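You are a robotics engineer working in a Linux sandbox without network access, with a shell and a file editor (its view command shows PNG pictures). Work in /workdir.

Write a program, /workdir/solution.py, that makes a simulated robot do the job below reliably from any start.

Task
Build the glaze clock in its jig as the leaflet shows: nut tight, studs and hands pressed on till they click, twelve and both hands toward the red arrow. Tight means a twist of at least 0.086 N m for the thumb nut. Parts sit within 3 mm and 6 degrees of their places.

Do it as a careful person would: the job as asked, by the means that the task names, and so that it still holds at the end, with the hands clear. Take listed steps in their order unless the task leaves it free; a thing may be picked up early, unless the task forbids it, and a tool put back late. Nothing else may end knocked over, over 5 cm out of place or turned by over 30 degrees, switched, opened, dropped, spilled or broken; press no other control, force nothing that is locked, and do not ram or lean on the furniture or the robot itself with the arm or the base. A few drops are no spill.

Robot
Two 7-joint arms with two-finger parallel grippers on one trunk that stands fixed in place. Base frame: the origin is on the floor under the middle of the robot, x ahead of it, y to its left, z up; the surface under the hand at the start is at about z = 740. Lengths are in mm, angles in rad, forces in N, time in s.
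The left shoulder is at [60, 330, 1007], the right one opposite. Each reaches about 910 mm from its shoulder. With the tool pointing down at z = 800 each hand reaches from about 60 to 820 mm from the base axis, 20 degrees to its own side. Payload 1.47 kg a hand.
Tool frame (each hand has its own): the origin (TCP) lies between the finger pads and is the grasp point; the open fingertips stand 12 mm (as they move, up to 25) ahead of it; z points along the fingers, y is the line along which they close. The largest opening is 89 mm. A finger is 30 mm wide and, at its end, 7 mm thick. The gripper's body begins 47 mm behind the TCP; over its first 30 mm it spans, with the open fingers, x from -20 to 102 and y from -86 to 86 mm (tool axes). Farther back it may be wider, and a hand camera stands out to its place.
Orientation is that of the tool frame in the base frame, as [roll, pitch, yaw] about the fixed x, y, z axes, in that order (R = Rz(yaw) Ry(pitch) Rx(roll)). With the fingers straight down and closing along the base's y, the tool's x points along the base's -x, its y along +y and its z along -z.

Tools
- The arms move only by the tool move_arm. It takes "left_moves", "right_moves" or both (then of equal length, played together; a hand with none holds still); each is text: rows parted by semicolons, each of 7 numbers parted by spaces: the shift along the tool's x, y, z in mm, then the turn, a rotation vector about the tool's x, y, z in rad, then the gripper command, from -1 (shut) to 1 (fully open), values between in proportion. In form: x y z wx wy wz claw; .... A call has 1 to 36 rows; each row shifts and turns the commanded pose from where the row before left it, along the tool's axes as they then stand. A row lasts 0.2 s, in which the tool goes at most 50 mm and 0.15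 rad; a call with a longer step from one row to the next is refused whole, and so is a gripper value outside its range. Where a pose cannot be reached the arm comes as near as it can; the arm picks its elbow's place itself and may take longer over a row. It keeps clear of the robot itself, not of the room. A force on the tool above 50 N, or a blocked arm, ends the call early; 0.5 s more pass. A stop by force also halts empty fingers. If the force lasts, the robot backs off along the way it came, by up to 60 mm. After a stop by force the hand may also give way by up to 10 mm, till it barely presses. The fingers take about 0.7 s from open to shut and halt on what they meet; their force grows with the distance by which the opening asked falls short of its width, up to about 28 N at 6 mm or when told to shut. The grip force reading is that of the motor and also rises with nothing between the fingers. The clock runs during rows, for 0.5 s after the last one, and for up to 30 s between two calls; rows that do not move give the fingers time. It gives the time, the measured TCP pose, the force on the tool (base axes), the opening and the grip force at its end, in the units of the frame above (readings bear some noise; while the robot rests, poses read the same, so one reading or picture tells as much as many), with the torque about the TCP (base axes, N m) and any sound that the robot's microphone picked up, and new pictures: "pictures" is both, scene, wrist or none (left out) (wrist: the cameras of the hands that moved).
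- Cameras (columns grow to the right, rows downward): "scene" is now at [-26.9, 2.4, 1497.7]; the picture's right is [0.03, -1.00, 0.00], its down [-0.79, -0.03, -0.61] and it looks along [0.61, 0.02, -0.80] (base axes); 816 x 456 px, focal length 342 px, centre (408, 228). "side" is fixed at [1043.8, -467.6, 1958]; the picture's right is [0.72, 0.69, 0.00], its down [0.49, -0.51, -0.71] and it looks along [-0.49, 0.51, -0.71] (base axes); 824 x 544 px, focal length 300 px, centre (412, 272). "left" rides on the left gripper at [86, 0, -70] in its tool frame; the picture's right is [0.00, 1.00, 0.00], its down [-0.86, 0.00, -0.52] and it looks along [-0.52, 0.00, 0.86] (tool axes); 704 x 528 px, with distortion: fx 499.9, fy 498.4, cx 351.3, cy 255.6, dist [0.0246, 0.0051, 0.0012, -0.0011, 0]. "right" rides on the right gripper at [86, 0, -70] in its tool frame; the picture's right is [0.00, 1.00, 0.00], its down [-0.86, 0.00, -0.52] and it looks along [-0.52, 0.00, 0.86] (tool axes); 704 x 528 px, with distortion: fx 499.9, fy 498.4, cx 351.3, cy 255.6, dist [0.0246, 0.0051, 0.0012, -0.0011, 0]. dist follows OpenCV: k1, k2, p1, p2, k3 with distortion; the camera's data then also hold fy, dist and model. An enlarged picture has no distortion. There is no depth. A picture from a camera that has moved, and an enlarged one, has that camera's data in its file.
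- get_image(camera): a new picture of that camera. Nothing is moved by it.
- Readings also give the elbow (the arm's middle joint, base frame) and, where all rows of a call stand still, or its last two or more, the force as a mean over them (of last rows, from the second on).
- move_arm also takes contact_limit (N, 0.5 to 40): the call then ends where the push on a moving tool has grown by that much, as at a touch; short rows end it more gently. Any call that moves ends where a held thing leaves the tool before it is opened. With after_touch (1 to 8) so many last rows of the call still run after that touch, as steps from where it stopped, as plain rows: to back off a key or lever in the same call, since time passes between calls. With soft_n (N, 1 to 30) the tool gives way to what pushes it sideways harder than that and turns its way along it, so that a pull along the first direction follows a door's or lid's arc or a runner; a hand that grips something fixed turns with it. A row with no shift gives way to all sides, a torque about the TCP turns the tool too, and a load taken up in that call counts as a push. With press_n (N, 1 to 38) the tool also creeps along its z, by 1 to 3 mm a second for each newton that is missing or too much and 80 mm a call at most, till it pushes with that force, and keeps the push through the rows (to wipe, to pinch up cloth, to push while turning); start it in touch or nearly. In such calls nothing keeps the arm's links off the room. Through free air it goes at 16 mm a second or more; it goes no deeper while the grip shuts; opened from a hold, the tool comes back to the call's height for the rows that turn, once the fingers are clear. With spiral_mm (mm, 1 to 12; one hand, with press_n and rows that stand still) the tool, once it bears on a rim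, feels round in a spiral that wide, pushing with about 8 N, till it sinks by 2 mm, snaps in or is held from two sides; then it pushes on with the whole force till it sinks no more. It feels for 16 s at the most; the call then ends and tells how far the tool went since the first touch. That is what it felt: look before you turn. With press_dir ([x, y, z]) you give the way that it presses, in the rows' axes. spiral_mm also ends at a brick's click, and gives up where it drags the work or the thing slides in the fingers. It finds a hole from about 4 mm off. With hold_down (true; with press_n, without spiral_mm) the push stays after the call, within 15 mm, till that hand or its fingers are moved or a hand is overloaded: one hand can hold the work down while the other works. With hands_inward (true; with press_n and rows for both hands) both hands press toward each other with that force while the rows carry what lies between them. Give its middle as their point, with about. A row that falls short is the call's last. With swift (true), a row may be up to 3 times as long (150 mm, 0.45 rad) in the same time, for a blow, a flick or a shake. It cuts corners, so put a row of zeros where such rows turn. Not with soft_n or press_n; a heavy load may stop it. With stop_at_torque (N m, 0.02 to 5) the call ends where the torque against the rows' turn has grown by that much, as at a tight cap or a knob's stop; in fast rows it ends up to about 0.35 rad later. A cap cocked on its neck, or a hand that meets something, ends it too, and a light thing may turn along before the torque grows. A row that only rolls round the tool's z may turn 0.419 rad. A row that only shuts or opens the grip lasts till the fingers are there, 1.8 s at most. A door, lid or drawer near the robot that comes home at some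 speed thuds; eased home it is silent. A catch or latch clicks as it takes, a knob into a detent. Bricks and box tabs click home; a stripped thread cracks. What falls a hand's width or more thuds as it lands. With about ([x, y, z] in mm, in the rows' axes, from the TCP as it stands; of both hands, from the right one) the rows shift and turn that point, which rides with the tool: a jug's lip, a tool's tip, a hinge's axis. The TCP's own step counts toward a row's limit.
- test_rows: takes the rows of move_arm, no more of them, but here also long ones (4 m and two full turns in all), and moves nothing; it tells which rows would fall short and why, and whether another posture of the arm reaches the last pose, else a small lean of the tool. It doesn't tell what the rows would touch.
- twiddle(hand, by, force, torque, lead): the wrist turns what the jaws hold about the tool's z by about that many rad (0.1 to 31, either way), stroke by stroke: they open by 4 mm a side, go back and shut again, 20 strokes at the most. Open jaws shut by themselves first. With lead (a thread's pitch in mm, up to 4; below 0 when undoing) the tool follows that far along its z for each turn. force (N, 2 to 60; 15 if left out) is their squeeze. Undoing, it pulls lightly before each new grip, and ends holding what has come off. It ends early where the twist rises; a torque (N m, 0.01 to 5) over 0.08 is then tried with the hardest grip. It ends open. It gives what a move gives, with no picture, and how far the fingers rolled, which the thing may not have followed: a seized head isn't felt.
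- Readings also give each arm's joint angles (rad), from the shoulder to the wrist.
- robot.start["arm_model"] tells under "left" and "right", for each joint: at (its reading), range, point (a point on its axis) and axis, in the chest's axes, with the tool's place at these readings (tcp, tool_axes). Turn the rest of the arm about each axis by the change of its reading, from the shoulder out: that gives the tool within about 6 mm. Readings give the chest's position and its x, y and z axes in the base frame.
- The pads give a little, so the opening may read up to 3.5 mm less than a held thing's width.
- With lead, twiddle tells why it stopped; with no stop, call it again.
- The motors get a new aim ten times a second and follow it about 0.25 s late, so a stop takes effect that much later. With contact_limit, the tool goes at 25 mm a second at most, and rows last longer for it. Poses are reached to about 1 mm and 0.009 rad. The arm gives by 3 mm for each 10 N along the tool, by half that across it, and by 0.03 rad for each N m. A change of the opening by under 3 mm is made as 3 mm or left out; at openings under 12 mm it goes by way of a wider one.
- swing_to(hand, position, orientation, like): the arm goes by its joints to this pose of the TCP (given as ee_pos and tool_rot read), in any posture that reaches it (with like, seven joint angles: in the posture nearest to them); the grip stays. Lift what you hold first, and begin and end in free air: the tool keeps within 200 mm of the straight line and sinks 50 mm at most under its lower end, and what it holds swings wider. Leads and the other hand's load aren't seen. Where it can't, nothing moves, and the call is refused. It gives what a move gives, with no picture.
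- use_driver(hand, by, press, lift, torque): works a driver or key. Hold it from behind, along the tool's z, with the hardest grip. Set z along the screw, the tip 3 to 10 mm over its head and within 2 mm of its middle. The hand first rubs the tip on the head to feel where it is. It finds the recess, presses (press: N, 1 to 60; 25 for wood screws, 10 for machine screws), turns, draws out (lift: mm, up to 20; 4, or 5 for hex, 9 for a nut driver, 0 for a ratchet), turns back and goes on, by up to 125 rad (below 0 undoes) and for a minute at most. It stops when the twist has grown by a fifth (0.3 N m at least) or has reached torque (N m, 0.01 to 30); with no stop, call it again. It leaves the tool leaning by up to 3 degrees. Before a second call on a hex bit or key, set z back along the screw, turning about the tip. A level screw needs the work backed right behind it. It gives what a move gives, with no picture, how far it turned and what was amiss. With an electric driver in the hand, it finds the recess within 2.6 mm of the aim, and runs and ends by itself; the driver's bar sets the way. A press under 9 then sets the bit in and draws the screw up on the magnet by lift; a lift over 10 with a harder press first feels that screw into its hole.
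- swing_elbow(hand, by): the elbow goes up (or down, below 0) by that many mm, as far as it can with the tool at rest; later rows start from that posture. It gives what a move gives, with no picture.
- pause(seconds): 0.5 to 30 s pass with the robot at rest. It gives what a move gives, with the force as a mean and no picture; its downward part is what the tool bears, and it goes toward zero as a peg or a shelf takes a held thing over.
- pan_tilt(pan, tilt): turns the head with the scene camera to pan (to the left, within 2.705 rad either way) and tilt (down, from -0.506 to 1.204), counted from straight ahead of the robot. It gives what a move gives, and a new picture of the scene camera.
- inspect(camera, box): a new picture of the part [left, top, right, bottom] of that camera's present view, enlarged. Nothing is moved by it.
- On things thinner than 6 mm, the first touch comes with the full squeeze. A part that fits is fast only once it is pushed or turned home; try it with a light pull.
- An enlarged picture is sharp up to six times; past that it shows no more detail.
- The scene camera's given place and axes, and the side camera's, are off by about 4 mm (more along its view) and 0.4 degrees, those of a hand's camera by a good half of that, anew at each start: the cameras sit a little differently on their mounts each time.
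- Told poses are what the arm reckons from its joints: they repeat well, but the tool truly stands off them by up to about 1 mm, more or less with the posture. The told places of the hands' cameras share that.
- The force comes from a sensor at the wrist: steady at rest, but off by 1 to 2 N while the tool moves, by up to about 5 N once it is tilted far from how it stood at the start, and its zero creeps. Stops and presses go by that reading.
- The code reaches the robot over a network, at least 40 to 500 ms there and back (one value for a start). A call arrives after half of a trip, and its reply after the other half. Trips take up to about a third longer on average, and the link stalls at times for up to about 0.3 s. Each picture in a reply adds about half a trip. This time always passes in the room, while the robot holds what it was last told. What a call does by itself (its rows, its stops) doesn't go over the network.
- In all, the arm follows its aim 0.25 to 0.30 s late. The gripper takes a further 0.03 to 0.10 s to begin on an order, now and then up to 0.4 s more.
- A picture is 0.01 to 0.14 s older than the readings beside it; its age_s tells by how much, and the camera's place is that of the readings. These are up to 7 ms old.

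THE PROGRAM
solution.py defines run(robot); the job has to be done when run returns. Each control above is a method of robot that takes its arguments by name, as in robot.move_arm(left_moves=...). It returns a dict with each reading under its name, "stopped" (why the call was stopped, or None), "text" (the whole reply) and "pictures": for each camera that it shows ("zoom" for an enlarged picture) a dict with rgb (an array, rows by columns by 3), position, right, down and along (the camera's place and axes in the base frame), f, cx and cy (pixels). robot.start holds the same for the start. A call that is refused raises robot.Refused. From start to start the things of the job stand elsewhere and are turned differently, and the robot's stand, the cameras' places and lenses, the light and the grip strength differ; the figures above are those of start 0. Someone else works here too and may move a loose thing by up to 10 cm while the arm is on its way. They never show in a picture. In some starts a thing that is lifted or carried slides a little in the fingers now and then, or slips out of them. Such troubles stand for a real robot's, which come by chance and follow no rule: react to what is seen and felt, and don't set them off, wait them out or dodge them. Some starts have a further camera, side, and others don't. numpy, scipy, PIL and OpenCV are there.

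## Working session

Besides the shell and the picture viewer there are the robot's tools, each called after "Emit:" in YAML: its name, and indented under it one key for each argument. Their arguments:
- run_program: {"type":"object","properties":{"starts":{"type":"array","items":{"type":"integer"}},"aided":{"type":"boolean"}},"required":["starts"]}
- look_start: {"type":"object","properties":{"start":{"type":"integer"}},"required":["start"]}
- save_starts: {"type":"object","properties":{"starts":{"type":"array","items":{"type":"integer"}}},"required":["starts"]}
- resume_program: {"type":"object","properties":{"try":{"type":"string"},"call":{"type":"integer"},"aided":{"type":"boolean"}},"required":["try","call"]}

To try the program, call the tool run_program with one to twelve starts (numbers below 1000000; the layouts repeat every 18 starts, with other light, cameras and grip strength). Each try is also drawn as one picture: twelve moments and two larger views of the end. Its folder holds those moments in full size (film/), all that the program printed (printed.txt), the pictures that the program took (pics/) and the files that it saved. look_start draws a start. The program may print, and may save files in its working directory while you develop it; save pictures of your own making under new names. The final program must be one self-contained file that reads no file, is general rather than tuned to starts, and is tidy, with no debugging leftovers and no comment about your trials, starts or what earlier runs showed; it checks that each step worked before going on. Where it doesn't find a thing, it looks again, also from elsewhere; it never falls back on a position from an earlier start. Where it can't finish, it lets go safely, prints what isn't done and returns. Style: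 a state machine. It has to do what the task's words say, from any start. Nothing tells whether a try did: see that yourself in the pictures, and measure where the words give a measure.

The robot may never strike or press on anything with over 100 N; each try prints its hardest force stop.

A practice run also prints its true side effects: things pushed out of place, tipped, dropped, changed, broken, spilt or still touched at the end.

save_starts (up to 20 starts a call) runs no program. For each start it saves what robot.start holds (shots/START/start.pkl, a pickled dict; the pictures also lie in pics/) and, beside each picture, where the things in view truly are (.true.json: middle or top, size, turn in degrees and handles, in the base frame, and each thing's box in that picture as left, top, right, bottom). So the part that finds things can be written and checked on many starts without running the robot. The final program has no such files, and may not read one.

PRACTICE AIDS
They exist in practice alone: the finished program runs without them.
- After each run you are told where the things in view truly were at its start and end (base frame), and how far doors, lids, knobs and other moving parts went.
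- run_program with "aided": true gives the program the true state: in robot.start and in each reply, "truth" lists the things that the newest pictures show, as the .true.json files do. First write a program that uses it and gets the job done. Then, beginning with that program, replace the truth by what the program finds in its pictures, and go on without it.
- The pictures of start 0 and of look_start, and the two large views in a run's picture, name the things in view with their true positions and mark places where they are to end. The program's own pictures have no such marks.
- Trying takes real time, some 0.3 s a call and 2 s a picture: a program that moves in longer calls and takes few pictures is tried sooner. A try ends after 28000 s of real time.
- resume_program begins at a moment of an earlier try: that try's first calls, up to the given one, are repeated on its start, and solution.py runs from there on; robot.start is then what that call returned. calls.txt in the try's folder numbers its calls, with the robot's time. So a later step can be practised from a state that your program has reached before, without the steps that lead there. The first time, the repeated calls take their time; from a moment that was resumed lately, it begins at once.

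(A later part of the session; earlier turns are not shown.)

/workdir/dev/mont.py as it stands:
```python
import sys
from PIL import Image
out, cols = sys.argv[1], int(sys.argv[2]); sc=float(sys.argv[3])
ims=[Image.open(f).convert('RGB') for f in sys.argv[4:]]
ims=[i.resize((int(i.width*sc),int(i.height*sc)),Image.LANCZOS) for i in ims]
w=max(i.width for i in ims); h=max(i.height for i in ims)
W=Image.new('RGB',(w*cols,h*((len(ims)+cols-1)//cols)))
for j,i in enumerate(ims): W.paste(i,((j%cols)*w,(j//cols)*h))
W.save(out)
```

```bash
cd /workdir && cat src/80_job.py
```

```text
# --------------------------------------------------------------------------
# The job, as a state machine
# --------------------------------------------------------------------------

NUT_PITCH = 1.0
NUT_TORQUE = 0.13                 # N m; safely over what counts as tight
SETBACKS_FOR_A_PART = 9
STEPS_FOR_A_PART = 80


class State(Enum):
    PREPARE = auto()
    SURVEY = auto()
    NEXT_PART = auto()
    LOCATE = auto()
    SEARCH = auto()
    TAKE_LARGE_PART = auto()
    TAKE_FITTING = auto()
    TAKE_STUD = auto()
    HAND_OVER = auto()
    SET_ON = auto()
    TURN_FACE = auto()
    TIGHTEN_NUT = auto()
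    PRESS_HOME = auto()
    PUSH_HOME = auto()
    CHECK_MOVEMENT = auto()
    CHECK_FACE = auto()
    CHECK_PART = auto()
    INSPECT = auto()
    RECOVER = auto()
    FINISH = auto()
    DONE = auto()


@dataclass
class Placing:
    """How a part is put in its place."""
    arm: Arm
    seat: np.ndarray
    stance: np.ndarray = None     # the tool's pose as it let go of the part
    fast: bool = False            # whether the part has been felt or heard to go home
    retries: int = 1              # how often it may be set on again without a new grip


class Job:
    """Each state has a method of its name, which does one step and gives the state to follow."""

    def __init__(self, robot):
        self.robot = robot
        self.crew = Handlers(robot)
        self.bench = self.crew.bench
        self.placer, self.picker = self.crew.arms
        self.part = None              # the part that is being worked on
        self.searched = False         # whether a search has just turned it up
        self.placing = None           # how it is put in its place, once that has been chosen
        self.placed = {}              # the placings of the parts that have been let go there
        self.steps, self.setbacks = Counter(), Counter()
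        self.trouble, self.astray = "it took too many tries", []

    def run(self):
        state = State.PREPARE
        while state is not State.DONE:
            self.steps[self.part] += 1
            if self.steps[self.part] == STEPS_FOR_A_PART:
                state = State.RECOVER
            note(f"== {state.name} {self.part.name if self.part else ''}")
            try:
                state = getattr(self, state.name.lower())()
            except Setback as setback:
                note(f"!! {setback}")
                self.trouble = setback
                self.setbacks[self.part] += 1
                stuck = self.setbacks[self.part] > SETBACKS_FOR_A_PART + 3
                state = State.DONE if stuck else State.RECOVER
        self.report()

    def report(self):
        left = [part.name for part in LEAFLET_ORDER if part not in self.bench.fitted]
        if left:
            print(f"Not fitted: {', '.join(left)}; {self.trouble}.")
        elif self.astray:
            print(f"All parts are on, but not pointing to the arrow: {', '.join(self.astray)}.")
        else:
            print("The clock is built.")

    # Getting to know the bench

    def prepare(self):
        for arm in self.crew.arms:
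            arm.calibrate(self.robot.start["pictures"][arm.side])
        return State.SURVEY

    def survey(self):
        crew, bench = self.crew, self.bench
        for arm in crew.arms:
            arm.swing(crew.parking(arm, 1140.0))
        views = crew.scene_close_ups()
        plan = Plan(views, *bench.area(), TABLE_Z + 10, 4)
        bench.frames.clear()
        for board in BOARDS:
            frame = board.find(plan, all_yaws(10), ~bench.cover(plan, margin=25))
            if frame is None:
                raise Setback(f"the {board.name} is not in view")
            bench[board] = frame
        bench.take_stock(views)
        told_jig = bench[JIG]
        near = [crew.measure_board(board) for board in reversed(BOARDS)]
        crew.correct(views, told_jig)
        bench.frames = {board: bench[board] for board in BOARDS}
        bench.take_stock(views)
        for view, board in zip(near, reversed(BOARDS)):
            bench.see_studs(view, place(bench[board]), 170)
        self.placer, self.picker = crew.nearest_first(place(bench[JIG]) + 20 * Y)
        return State.NEXT_PART

    def next_part(self):
        """Follows the leaflet; studs that the face would cover are laid aside before it goes on."""
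        bench = self.bench
        self.heed_pops()
        part = next((part for part in LEAFLET_ORDER if part not in bench.fitted), None)
        if part is None:
            return State.INSPECT
        if part is FACE:
            part = next((stud for stud in STUDS if self.in_the_way(stud)), FACE)
        if part is not self.part:
            self.part, self.crew.failed_grips = part, []
        self.placing, self.searched = self.placed.get(part), False
        if self.placing:
            return self.checking()
        if part is NUT and abs(bench.yaw_error(FACE)) > 0.035 and self.steps[NUT] < 12:
            return State.TURN_FACE
        return State.LOCATE

    def heed_pops(self):
        """Where a pop was heard, the parts that had clicked home no longer count as fast."""
        bench = self.bench
        for arm in self.crew.arms:
            for spot, part in product(arm.pops, (*STUDS, *HANDS)):
                covered = part is HOUR_HAND and MINUTE_HAND in self.placed
                if (part in bench.fitted and not covered
                        and flat_distance(spot, place(bench[part])) < 50):
                    self.placed[part].fast = False
                    bench.fitted.remove(part)
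            arm.pops.clear()

    def in_the_way(self, stud):
        bench = self.bench
        return (stud in bench.frames and self.setbacks[stud] < 3 and
                flat_distance(apply(bench[stud], STUD_MIDDLE), place(bench[JIG])) < RIM_OUTSIDE + 45)

    def locate(self):
        """Looks closely at the place where the part was last seen."""
        crew, bench, part = self.crew, self.bench, self.part
        if part not in bench.frames:
            return State.SEARCH
        known = bench[part]
        distance = {MOVEMENT: 220, FACE: 270}.get(part, 175)
        by_picker = part in STUDS and flat_distance(place(known), self.picker.chain.shoulder) < 740
        view = crew.look(place(known), distance, [self.picker, self.placer] if by_picker else None)
        seen = part.measure(view, known) if part in FITTINGS else Sighting()
        if seen.merit < 0.6:
            seen = bench.see(view, part, place(known), 150 if part is FACE else 115)
        expected = seen.merit and flat_distance(place(seen.frame), place(known)) < 25
        trusted = self.searched or expected and self.setbacks[part] < 2
        if seen.merit < ((0.35 if trusted else 0.7) if part in STUDS else 0.5):
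            note("not seen " + part.name, view)
            if self.searched:
                raise Setback(f"the {part.name} does not show from near")
            return State.SEARCH
        bench[part] = seen.frame
        note("located " + part.name, view, bench[part], part.outline)
        if part not in STUDS and STUDS[-1] not in bench.fitted:
            bench.see_studs(view, place(bench[part]), 150)
        if part in STUDS:
            return State.TAKE_STUD
        return State.TAKE_FITTING if part in FITTINGS else State.TAKE_LARGE_PART

    def search(self):
        """Looks over the whole table with the hands' cameras, from the last known place outward."""
        crew, bench, part = self.crew, self.bench, self.part
        jig = place(bench[JIG])
        last = place(bench.frames.pop(part)) if part in bench.frames else jig
        shift = 35 * toward(2.4 * self.setbacks[part])
        points = [at_height(jig + shift + (x, y, 0), TABLE_Z + 40) for x in (-130, 50)
                  for y in range(-420, 421, 210)]
        best = Sighting()
        for point in [last, *sorted(points, key=lambda point: flat_distance(point, last))]:
            try:
                view = crew.look(bench.on_floor(point), 310)
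            except OutOfReach:
                continue
            seen = bench.see(view, part, point, 230)
            note(f"search {part.name}", view, seen.frame, part.outline)
            if seen.merit:
                seen.merit -= 0.12 * sum(flat_distance(place(tool), place(seen.frame)) < 25
                                         for tool in crew.failed_grips)
            best = max(best, seen, key=lambda sighting: sighting.merit)
            if best.merit > (0.78 if part in STUDS else 0.6):
                break
        if best.merit < 0.35:
            raise Setback(f"the {part.name} is nowhere to be seen")
        bench[part], self.searched = best.frame, True
        return State.LOCATE

    # Taking the parts

    def take_large_part(self):
        crew, bench, part = self.crew, self.bench, self.part
        seat = flat_pose(bench.seat(part), yaw_of(bench[JIG]))
        grips = movement_grips if part is MOVEMENT else face_grips
        grip = crew.best_grip(part, grips([self.placer, self.picker], bench[part], seat))
        crew.take(part, grip)
        self.placing = Placing(grip.arm, seat)
        return State.SET_ON

    def take_fitting(self):
        crew, bench, part = self.crew, self.bench, self.part
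        frame, seat = bench[part], flat_pose(bench.seat(part), yaw_of(bench[JIG]))
        grip = crew.best_grip(part, fitting_grips(crew.nearest_first(place(frame)), part, frame, seat,
                                                  bench.on_floor(place(frame))[2] + 0.3))
        crew.take(part, grip)
        self.placing = Placing(grip.arm, grip.goal @ grip.arm.load.held)
        return State.SET_ON

    def stud_grip(self, stud):
        """By its peg if its turn has come and that can be done, and else by its head."""
        bench, frame = self.bench, self.bench[stud]
        floor = bench.on_floor(place(frame))[2]
        grips = list(head_grips([self.picker, self.placer], frame, floor))
        if stud is self.part and NUT in bench.fitted and abs(frame[2, 2]) < 0.15:
            grips.append(peg_grip(self.picker, frame, floor))
        return self.crew.best_grip(stud, grips)

    def take_stud(self):
        """Takes the stud by its peg, or first lays it or a stud that hems it in somewhere else."""
        crew, bench, stud = self.crew, self.bench, self.part
        grip = self.stud_grip(stud)
        neighbours = [other for other in bench.loose_studs() if other in bench.frames
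                      and 0 < flat_distance(place(bench[other]), place(bench[stud])) < 45]
        for other in neighbours:
            room = grip.room if grip else -6
            if room < 0 and (aside := self.stud_grip(other)) and aside.room > room + 2:
                stud, grip = other, aside
        crew.take(stud, grip)
        if grip.slide:
            grip.arm.load.held = pose((-FINGER_HALF_WIDTH, 0, grip.arm.load.held[2, 3]),
                                      turn(-math.pi / 2 * Y))
            return State.HAND_OVER
        crew.shift_stud(grip.arm, self.picker)
        return State.NEXT_PART

    def stud_stance(self):
        """The stud's seat, and how the placer has to hold it to keep clear of the rim."""
        bench, arm = self.bench, self.placer
        hole = bench.seat(self.part)
        outward = heading(hole - place(bench[FACE]))
        ways = []
        for yaw, along in ((outward, 5), (outward + math.pi, -5)):
            seat = flat_pose(hole, yaw)
            held = pose((along, 0, tip_ahead(2 * STUD_RADIUS) + 4.5), PEG_DOWN)
            tool = seat @ inverse(held)
            if arm.reaches(tool) and arm.reaches(lifted(tool, 50)):
                cramped = max(12 - self.crew.room(tool, 22, (FACE, *STUDS)), 0)
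                ways.append((strain(arm, tool) + cramped, seat, held))
        if not ways:
            raise Setback(f"the hole for the {self.part.name} is out of reach")
        return min(ways, key=lambda way: way[0])[1:]

    def hand_over(self):
        """The picker offers the head, and the placer takes it from behind, crosswise."""
        crew, picker, placer, stud = self.crew, self.picker, self.placer, self.part
        seat, held = self.stud_stance()
        side = placer.sign
        to_peg, picker_z = unit([0, -side, -1]), unit([0, side, -1])
        spot = place(self.bench[JIG]) + (-30, -side * 135, 70)
        offer = pose((0, 0, 0), np.c_[to_peg, np.cross(picker_z, to_peg), picker_z])
        crew.travel(picker, shifted(offer, spot - apply(offer, place(picker.load.held))))
        crew.check_load(picker)
        frame = pose(place(picker.tool @ picker.load.held),
                     np.c_[X, np.cross(-to_peg, X), -to_peg])
        tool = frame @ inverse(held)
        crew.go(placer, shifted(tool, -80 * to_peg), 44)
        placer.move(shifted(tool, -30 * to_peg), step=CAREFUL)
        view = placer.view()
        fit = fit_outline([view], frame, head_outline, [2, 2, 1, .05, .05, 0], [4, 2, 1, 0.5])
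        note("offered " + stud.name, view, fit, head_outline)
        note(f"      offer change {np.round(place(inverse(frame) @ fit.frame), 2)} {np.round(turn_vector((inverse(frame) @ fit.frame)[:3, :3]), 3)}")
        crew.check_load(picker)
        if fit.share > 0.35:
            tool = fit.frame @ inverse(held)
        placer.move(tool @ pose(-15 * Z), step=CAREFUL, opening=28)
        if placer.feel_to(tool) > 3:
            raise Setback(f"the fingers met the {stud.name} too soon")
        placer.grip(SHUT)
        if not placer.holds(2 * STUD_RADIUS):
            raise Setback(f"the {stud.name} was missed in the air")
        picker.load, placer.load = None, Load(stud, held, frame, 2 * STUD_RADIUS)
        picker.grip(16)
        placer.move(placer.aim @ pose(-25 * Z), step=CAREFUL)
        picker.move(picker.aim @ pose(-50 * Z))
        self.placing = Placing(placer, seat)
        return State.SET_ON

    # Putting a part in its place, and making it fast

    def set_on(self):
        """Holds the part over its place, measures both, and feels it down."""
        crew, bench, part, placing = self.crew, self.bench, self.part, self.placing
        arm, height = placing.arm, bench.first_touch(part)
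        view = crew.show_load(arm, placing.seat, height + (30 if part is MOVEMENT else 12))
        if part is MOVEMENT:
            crew.measure_jig(view)
        elif part is not FACE:
            crew.measure_face(view, bench.fitted)
        placing.seat = pose(bench.seat(part), placing.seat[:3, :3])
        arm.clicked = False
        crew.lower(arm, placing.seat, height + 3)
        if part in (*STUDS, *HANDS):
            return State.PRESS_HOME
        if part is NUT:
            arm.press(4)
        self.leave_on_seat(fast=part is not NUT)
        return State.TIGHTEN_NUT if part is NUT else self.checking()

    def leave_on_seat(self, fast):
        """Between studs the fingers open only just enough to come free."""
        placing = self.placed[self.part] = self.placing
        placing.stance, placing.fast = placing.arm.aim, fast
        self.crew.let_go(placing.arm, 3.2 if self.part in STUDS else 12.0)

    def turn_face(self):
        """Turns the loose face on the shaft by its rim, till its twelve points to the arrow."""
        crew, bench = self.crew, self.bench
        seat = flat_pose(place(bench[FACE]), yaw_of(bench[JIG]))
        grip = crew.best_grip(FACE, face_grips([self.placer, self.picker], bench[FACE], seat))
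        tool, arm = crew.shut_on(FACE, grip), grip.arm
        arm.feel_to(pose(place(bench[FACE]), seat[:3, :3]) @ inverse(bench[FACE]) @ tool)
        arm.grip(grip.opening)
        arm.back_off(45 * Z)
        crew.measure_face(crew.look(place(seat), 200, [arm]), bench.fitted)
        return State.NEXT_PART

    def tighten_nut(self):
        """Runs the nut down, two turns at a time, till the twist tells that it is tight."""
        crew, placing = self.crew, self.placing
        middle = place(placing.seat)
        ways = [(arm, fingers_at(middle + 3 * Z, arm.facing(middle), 2 * NUT.radius))
                for arm in (placing.arm, crew.other(placing.arm))]
        arm, tool = next((way for way in ways if way[0].reaches(way[1], 30)), ways[0])
        placing.arm, placing.stance = arm, tool
        crew.travel(arm, lifted(tool, 35), 2 * NUT.radius + 10)
        for _ in range(7):
            if arm.feel_to(pose(place(tool), arm.aim[:3, :3])) > 3:
                raise Setback("the fingers met something beside the nut")
            reply = arm.call("twiddle", hand=arm.side, by=2 * math.tau, force=15, torque=NUT_TORQUE,
                             lead=NUT_PITCH)
            arm.aim, arm.opening = arm.tool, arm.width
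            if "rose to the torque" in reply["text"]:
                placing.fast = True
                arm.back_off(45 * Z)
                return State.CHECK_PART
        raise Setback("the nut does not come tight")

    def press_home(self):
        """Presses the held part in, no harder than it takes to make it click."""
        arm = self.placing.arm
        arm.press_till_click((12, 17, 22))
        note(f"      seat miss {np.round(place(arm.tool @ arm.load.held) - place(self.placing.seat), 2)}")
        self.leave_on_seat(fast=arm.clicked)
        return State.CHECK_PART

    def push_home(self):
        """Pushes on top of a part with the fingertips; on the hour hand they straddle the pin."""
        arm, part, placing = self.placer, self.part, self.placing
        top = place(placing.seat) + (STUD_TOP if part in STUDS else part.height) * Z
        opening = 6.0 if part is HOUR_HAND else SHUT
        tool = min((fingers_at(top, yaw_of(placing.stance) + flip, opening) for flip in (0, math.pi)),
                   key=lambda tool: strain(arm, tool))
        self.crew.travel(arm, lifted(tool, 30), opening)
        arm.move(lifted(tool, 12), step=CAREFUL)
        arm.clicked = False
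        arm.feel_to(lifted(tool, -2), 3)
        note(f"      top at {arm.tool[2, 3] - tool[2, 3]:.1f}")
        arm.press_till_click((20, 26, 32))
        note(f"      top at {arm.tool[2, 3] - tool[2, 3]:.1f}")
        placing.fast = arm.clicked or abs(arm.tool[2, 3] - tool[2, 3]) < 1.5
        arm.back_off(45 * Z)
        return State.CHECK_PART

    # Checking

    def checking(self):
        return {MOVEMENT: State.CHECK_MOVEMENT, FACE: State.CHECK_FACE}.get(self.part,
                                                                            State.CHECK_PART)

    def accept(self, frame):
        self.bench[self.part] = frame
        self.bench.fitted.append(self.part)
        return State.NEXT_PART

    def reject(self):
        """From here on the part counts as a loose one again."""
        del self.placed[self.part]
        return Setback(f"the {self.part.name} does not sit in its place")

    def check_movement(self):
        crew, arm, seat = self.crew, self.placing.arm, self.placing.seat
        views = []
        for roll in (0.5, -1.0):
            crew.travel(arm, pose(place(seat) + 125 * Z,
                                  pointing_down(arm.facing(place(seat)) + arm.sign * roll)),
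                        FULL_OPENING)
            views.append(arm.view())
        fit = fit_outline(views, seat, MOVEMENT.outline, [2, 2, 3, 0, 0, .05], [4, 2, 1, 0.5])
        note("seated movement", views[0], fit, MOVEMENT.outline)
        note(f"      off {np.round(place(inverse(seat) @ fit.frame), 2)} {yaw_of(inverse(seat) @ fit.frame):.3f}")
        if fit.share < 0.55 or not lies_near(fit.frame, seat, 3.8, 0.07):
            raise self.reject()
        for view in views:
            self.bench.see_studs(view, place(seat), 150)
        return self.accept(pose(at_height(place(fit.frame), seat[2, 3]), fit.frame[:3, :3]))

    def check_face(self):
        seat = self.placing.seat
        view = self.crew.look(place(seat), 200, [self.placing.arm])
        fit = fit_outline([view], seat, FACE.outline, [2, 2, 4, .05, .05, .05], [5, 3, 2, 1, 0.5])
        note("seated face", view, fit, FACE.outline)
        if fit.share < 0.55 or not lies_near(fit.frame, seat, 3.5, 0.06):
            raise self.reject()
        return self.accept(upright(fit.frame))

    def check_part(self):
        """Looks whether the part sits on its seat, and goes on only if it is fast there."""
        crew, bench, part, placing = self.crew, self.bench, self.part, self.placing
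        crew.travel(placing.arm, lifted(placing.stance, 50), 50)
        view = placing.arm.view()
        bench[part] = placing.seat
        crew.measure_face(view, [*bench.fitted, part])
        seat = placing.seat = pose(bench.seat(part), placing.seat[:3, :3])
        fit = part.fit_seated(view, seat)
        note("check " + part.name, view, fit, part.outline)
        note(f"      sits {np.round(place(fit.frame) - place(seat), 2)} {yaw_of(inverse(seat) @ fit.frame):.3f}")
        shown, proud = fit.share > 0.45, fit.frame[2, 3] - seat[2, 3]
        if placing.fast and not (shown and proud > (2.5 if part in (WASHER, NUT) else part.caught)):
            return self.accept(pose(place(seat), fit.frame[:3, :3]) if shown else seat)
        placing.fast = False
        if shown and part is not WASHER and proud < part.caught + 1:
            return State.TIGHTEN_NUT if part is NUT else State.PUSH_HOME
        bench[part] = fit.frame if shown else seat
        raise self.reject()

    def inspect(self):
        """A last look at the whole clock."""
        crew, bench = self.crew, self.bench
        view = crew.look(place(bench[FACE]), 220, [self.placer, self.picker])
        note("final", view)
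        crew.measure_face(view, bench.fitted)
        self.astray = [part.name for part in (FACE, *HANDS) if abs(bench.yaw_error(part)) > 0.1]
        note(f"      yaw {[round(bench.yaw_error(part), 3) for part in (FACE, *HANDS)]}")
        return State.FINISH

    # When a step has not worked

    def recover(self):
        """Brings the hands clear; what they still hold is tried again, or else put down."""
        crew, bench = self.crew, self.bench
        for arm in (self.placer, self.picker):
            arm.aim = arm.tool
            if arm.load and arm.empty:
                below = bench.on_floor(place(arm.aim @ arm.load.held))
                bench[arm.load.part], arm.load = pose(below), None
            if not arm.load and arm.opening == SHUT and not arm.empty:
                arm.grip(arm.width + 8)
            if arm.aim[2, 3] < TRAVEL_HEIGHT + 60:
                handing_over = abs(arm.aim[2, 1]) > 0.6
                arm.back_off(40 * (-arm.aim[:3, 2] if handing_over else Z))
        given_up = (self.setbacks[self.part] > SETBACKS_FOR_A_PART
                    or self.steps[self.part] >= STEPS_FOR_A_PART)
        if self.placing and self.placing.arm.load and self.placing.retries and not given_up:
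            self.placing.retries -= 1
            return State.SET_ON
        for arm in (self.placer, self.picker):
            if arm.load and arm.load.part in STUDS:
                crew.shift_stud(arm, self.picker)
            elif arm.load:
                crew.lay_down(arm, arm.load.source @ inverse(arm.load.held), 45, 12)
        if given_up:
            return State.FINISH
        return State.SURVEY if self.part is None else State.NEXT_PART

    def finish(self):
        for arm in self.crew.arms:
            self.crew.park(arm)
        return State.DONE


def lies_near(frame, seat, distance, angle):
    off = inverse(seat) @ frame
    return np.linalg.norm(place(off)) < distance and np.linalg.norm(turn_vector(off[:3, :3])) < angle


def run(robot):
    Job(robot).run()
```

```bash
cd /workdir && cat dev/nv.py dev/ed.py dev/sum.py; ls dev; ls runs/010_start48 | head -60
```

```text
"""Loads the views saved by note()."""
import sys, glob, pickle; sys.path.insert(0, '/workdir/dev')
import lib; from lib import *
lib.note = lambda *a, **k: None
def nview(path):
    d = pickle.load(open(glob.glob(path if path.endswith('.pkl') else path + '*.pkl')[0], 'rb'))
    rgb = cv2.imdecode(d['png'], 1)
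    v = View(dict(rgb=rgb, f=d['focal'][0], fy=d['focal'][1], cx=d['centre'][0], cy=d['centre'][1], dist=d['lens']), d['camera'], d['gain'])
    v.clear = cv2.imdecode(d['clear'], 0)
    return v, d['frame']
def crop(view, frame, outline, half=70, zoom=4, centre=None):
    c = view.project(place(frame) if centre is None else centre); x0, y0 = (c - half).astype(int)
    M = np.float32([[zoom, 0, -x0 * zoom + (zoom - 1) / 2], [0, zoom, -y0 * zoom + (zoom - 1) / 2]])
    im = cv2.warpAffine(view.rgb, M, (2 * half * zoom, 2 * half * zoom), flags=cv2.INTER_CUBIC)
    if outline is not None:
        pts = outline(apply(inverse(frame), place(view.camera)))[0]
        px = view.project(apply(frame, pts))
        for p, ok in zip((px - (x0, y0)) * zoom, view.shows(px)):
            cv2.circle(im, (int(p[0]), int(p[1])), 1, (255, 0, 255) if ok else (0, 255, 255), -1)
    return im
def sheet(ims, cols, path='/tmp/m.png'):
    while len(ims) % cols: ims.append(np.zeros_like(ims[0]))
    cv2.imwrite(path, np.vstack([np.hstack(ims[i:i + cols]) for i in range(0, len(ims), cols)])[..., ::-1])
def sub(path, old, new, count=1):
    s=open(path).read()
    assert s.count(old)>=1, (path, old)
    assert count!=1 or s.count(old)==1, (path, old, s.count(old))
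    open(path,'w').write(s.replace(old,new))
def between(path, start, end, new):
    s=open(path).read()
    i=s.index(start); j=s.index(end,i+1) if end else len(s)
    open(path,'w').write(s[:i]+new+s[j:])
A='src/60_arm.py'; C='src/70_crew.py'; H='src/75_handling.py'; J='src/80_job.py'; P='src/40_parts.py'; B='src/50_bench.py'
"""Short digest of run logs: python dev/sum.py 009"""
import sys, glob, re
for d in sorted(glob.glob(f'/workdir/runs/{sys.argv[1]}_*')):
    L=open(d+'/log.txt').read().split('\n'); state=''; out=[]; t=''
    states=[l for l in L if l.startswith('== ')]
    for i,l in enumerate(L):
        if l.startswith('== '): state=l[3:]
        m=re.match(r'\s+(\d+\.\d) [lr] ',l)
        if m: t=m.group(1)
        if l.startswith('!!'): out.append(f'  L{i+1} t{t} {state}: {l[3:110]}')
        if l.startswith('== ') and l.split()[1] in ('SEARCH','PUSH_HOME','TURN_FACE'): out.append(f'  L{i+1} t{t} {state}')
        if 'Traceback' in l or 'Error' in l: out.append(f'  L{i+1} {l[:150]}')
        if 'heard' in l and 'snap' not in l: out.append(f'  L{i+1} t{t} {state}: {l[l.index("heard"):][:60]}')
        if 'left the' in l and not l.startswith('!!'): out.append(f'  L{i+1} t{t} {state}: {l[-90:]}')
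    yaws=[float(l.split()[-1]) for l in L if 'face shift' in l]
    rubs=sum("'press_n': 5" in l for l in L)
    fin=[l.strip()[4:] for l in L if l.strip().startswith('yaw ')]
    print(d[14:], f't={t} shifts={sum("TAKE_STUD" in s for s in states)-sum("HAND_OVER" in s for s in states)} rubs={rubs} faceyaw={yaws[:1]}..{yaws[-1:]} hands={fin}')
    print('\n'.join(out[:int(sys.argv[2]) if len(sys.argv)>2 else 14])) if out else None
base.py
cal.py
cal2.py
colstat.py
ds.py
ed.py
ex1.py
ex2.py
ex3.py
ex4.py
fing.py
kin.py
lib.py
mont.py
names.py
nv.py
quiet.py
sum.py
t_dbg.py
t_prof.py
t_stud.py
t_surv.py
tail.py
calls.txt
film
film.png
log.txt
n001_board.jpg
n001_board.pkl
n002_board.jpg
n002_board.pkl
n003_board.jpg
n003_board.pkl
n004_located_movement.jpg
n004_located_movement.pkl
n005_take_movement.jpg
n005_take_movement.pkl
n006_held_movement.jpg
n006_held_movement.pkl
n007_seated_movement.jpg
n007_seated_movement.pkl
n008_located_teal_stud.jpg
n008_located_teal_stud.pkl
n009_take_teal_stud.jpg
n009_take_teal_stud.pkl
n010_located_face.jpg
n010_located_face.pkl
n011_take_face.jpg
n011_take_face.pkl
n012_held_face.jpg
n012_held_face.pkl
n013_not_seen_face.jpg
n013_not_seen_face.pkl
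n014_search_face.jpg
n014_search_face.pkl
n015_search_face.jpg
n015_search_face.pkl
n016_search_face.jpg
n016_search_face.pkl
n017_search_face.jpg
n017_search_face.pkl
n018_search_face.jpg
n018_search_face.pkl
n019_search_face.jpg
n019_search_face.pkl
n020_search_face.jpg
n020_search_face.pkl
n021_search_face.jpg
n021_search_face.pkl
n022_search_face.jpg
n022_search_face.pkl
n023_search_face.jpg
n023_search_face.pkl
n024_search_face.jpg
n024_search_face.pkl
n025_not_seen_face.jpg
n025_not_seen_face.pkl
n026_not_seen_face.jpg
n026_not_seen_face.pkl
n027_search_face.jpg
n027_search_face.pkl
n028_search_face.jpg
n028_search_face.pkl
```

```bash
cd /workdir && grep -n "n011_" -A 30 runs/010_start48/log.txt | cut -c1-220; python dev/mont.py /tmp/m.png 2 1 runs/010_start48/n011*.jpg runs/010_start48/n012*.jpg runs/010_start48/n013*.jpg runs/010_start48/n014*.jpg
```

```text
111:n011_take_face share 0.88/102 at [629.  390.4 746.2]
112-      moved by [-0.61 -0.22  0.  ]
113-   80.5 l move1  p[692.3, 338.3, 801.9] w24.0 F[-0.2, 0.3, -0.3] q3=0.145 e18 
114-   81.4 l move1  p[692.5, 338.3, 793.2] w24.0 F[0.0, 0.2, 0.0] q3=0.141 e18 
115-   83.5 l move7 {'contact_limit': 5.0} p[692.4, 338.1, 772.0] w24.0 F[0.4, 0.0, -0.2] q3=0.134 e18 
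116-   84.8 l move1  p[692.1, 337.5, 772.8] w5.5 F[-0.3, -0.8, -0.1] q3=0.134 e18 
117-   90.3 l move24  p[593.8, 8.9, 846.8] w5.3 F[-1.0, -0.4, 0.8] q3=0.567 e67 
118-   91.2 l move1  p[593.9, 8.9, 846.3] w5.3 F[-0.7, 0.1, 1.1] q3=0.565 e67 
119-   92.1 l move1  p[593.6, 9.9, 844.4] w5.3 F[-0.8, -0.3, 1.3] q3=0.569 e68 
120-n012_held_face share 0.23/88 at [664.7  50.9 819.3]
121-      held change [ 0.08 -0.19 -1.42] [ 0.015  0.026 -0.003]
122-   93.2 l move1  p[593.2, 9.2, 838.0] w5.3 F[-3.0, 0.1, 2.1] q3=0.562 e67 
123-   96.4 l move13 {'contact_limit': 3} p[593.0, 9.2, 806.9] w6.5 F[-2.3, 1.0, 1.2] q3=0.538 e69 stopped in row 13 (left hand): the force on the tool changed by as much as was asked; the commanded pose now lies on the 
124-      seat miss [-0.91 -0.06  6.23]
125-   97.7 l move3 {'press_n': 5} p[594.3, 9.4, 807.1] w6.5 F[-3.2, 0.9, 2.3] q3=0.538 e69 
126-      seat miss [0.39 0.14 6.43]
127-      seat miss [0.39 0.14 6.43]
128-   98.9 l move3 {'press_n': 5} p[594.4, 9.4, 807.2] w6.5 F[-4.1, 0.9, 1.7] q3=0.538 e68 
129-      seat miss [0.49 0.14 6.53]
130-      seat miss [0.49 0.14 6.53]
131-   100.2 l move3 {'press_n': 5} p[594.4, 10.0, 807.2] w6.5 F[-3.0, -0.6, 1.6] q3=0.538 e69 
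132-      seat miss [0.49 0.74 6.53]
133-      seat miss [0.49 0.74 6.53]
134-   101.5 l move3 {'press_n': 5} p[592.7, 10.8, 807.3] w5.3 F[-2.6, 1.1, 3.7] q3=0.538 e69 
135-      seat miss [-1.21  1.54  6.63]
136-      seat miss [-1.21  1.54  6.63]
137-   102.4 l move3 {'press_n': 5} p[592.6, 11.1, 804.6] w0.0 F[-0.7, -0.1, 0.4] q3=0.536 e69 stopped in row 2 (left hand): the held thing left the tool; the commanded pose is now the measured one
138-!! the face has left the fingers
139-== RECOVER face
140-   103.5 l move1  p[592.6, 11.2, 805.5] w5.5 F[-1.4, 1.1, 1.5] q3=0.538 e69 
141-   104.4 l move1  p[593.0, 12.1, 844.9] w6.0 F[0.1, 0.1, -0.5] q3=0.557 e66 
```

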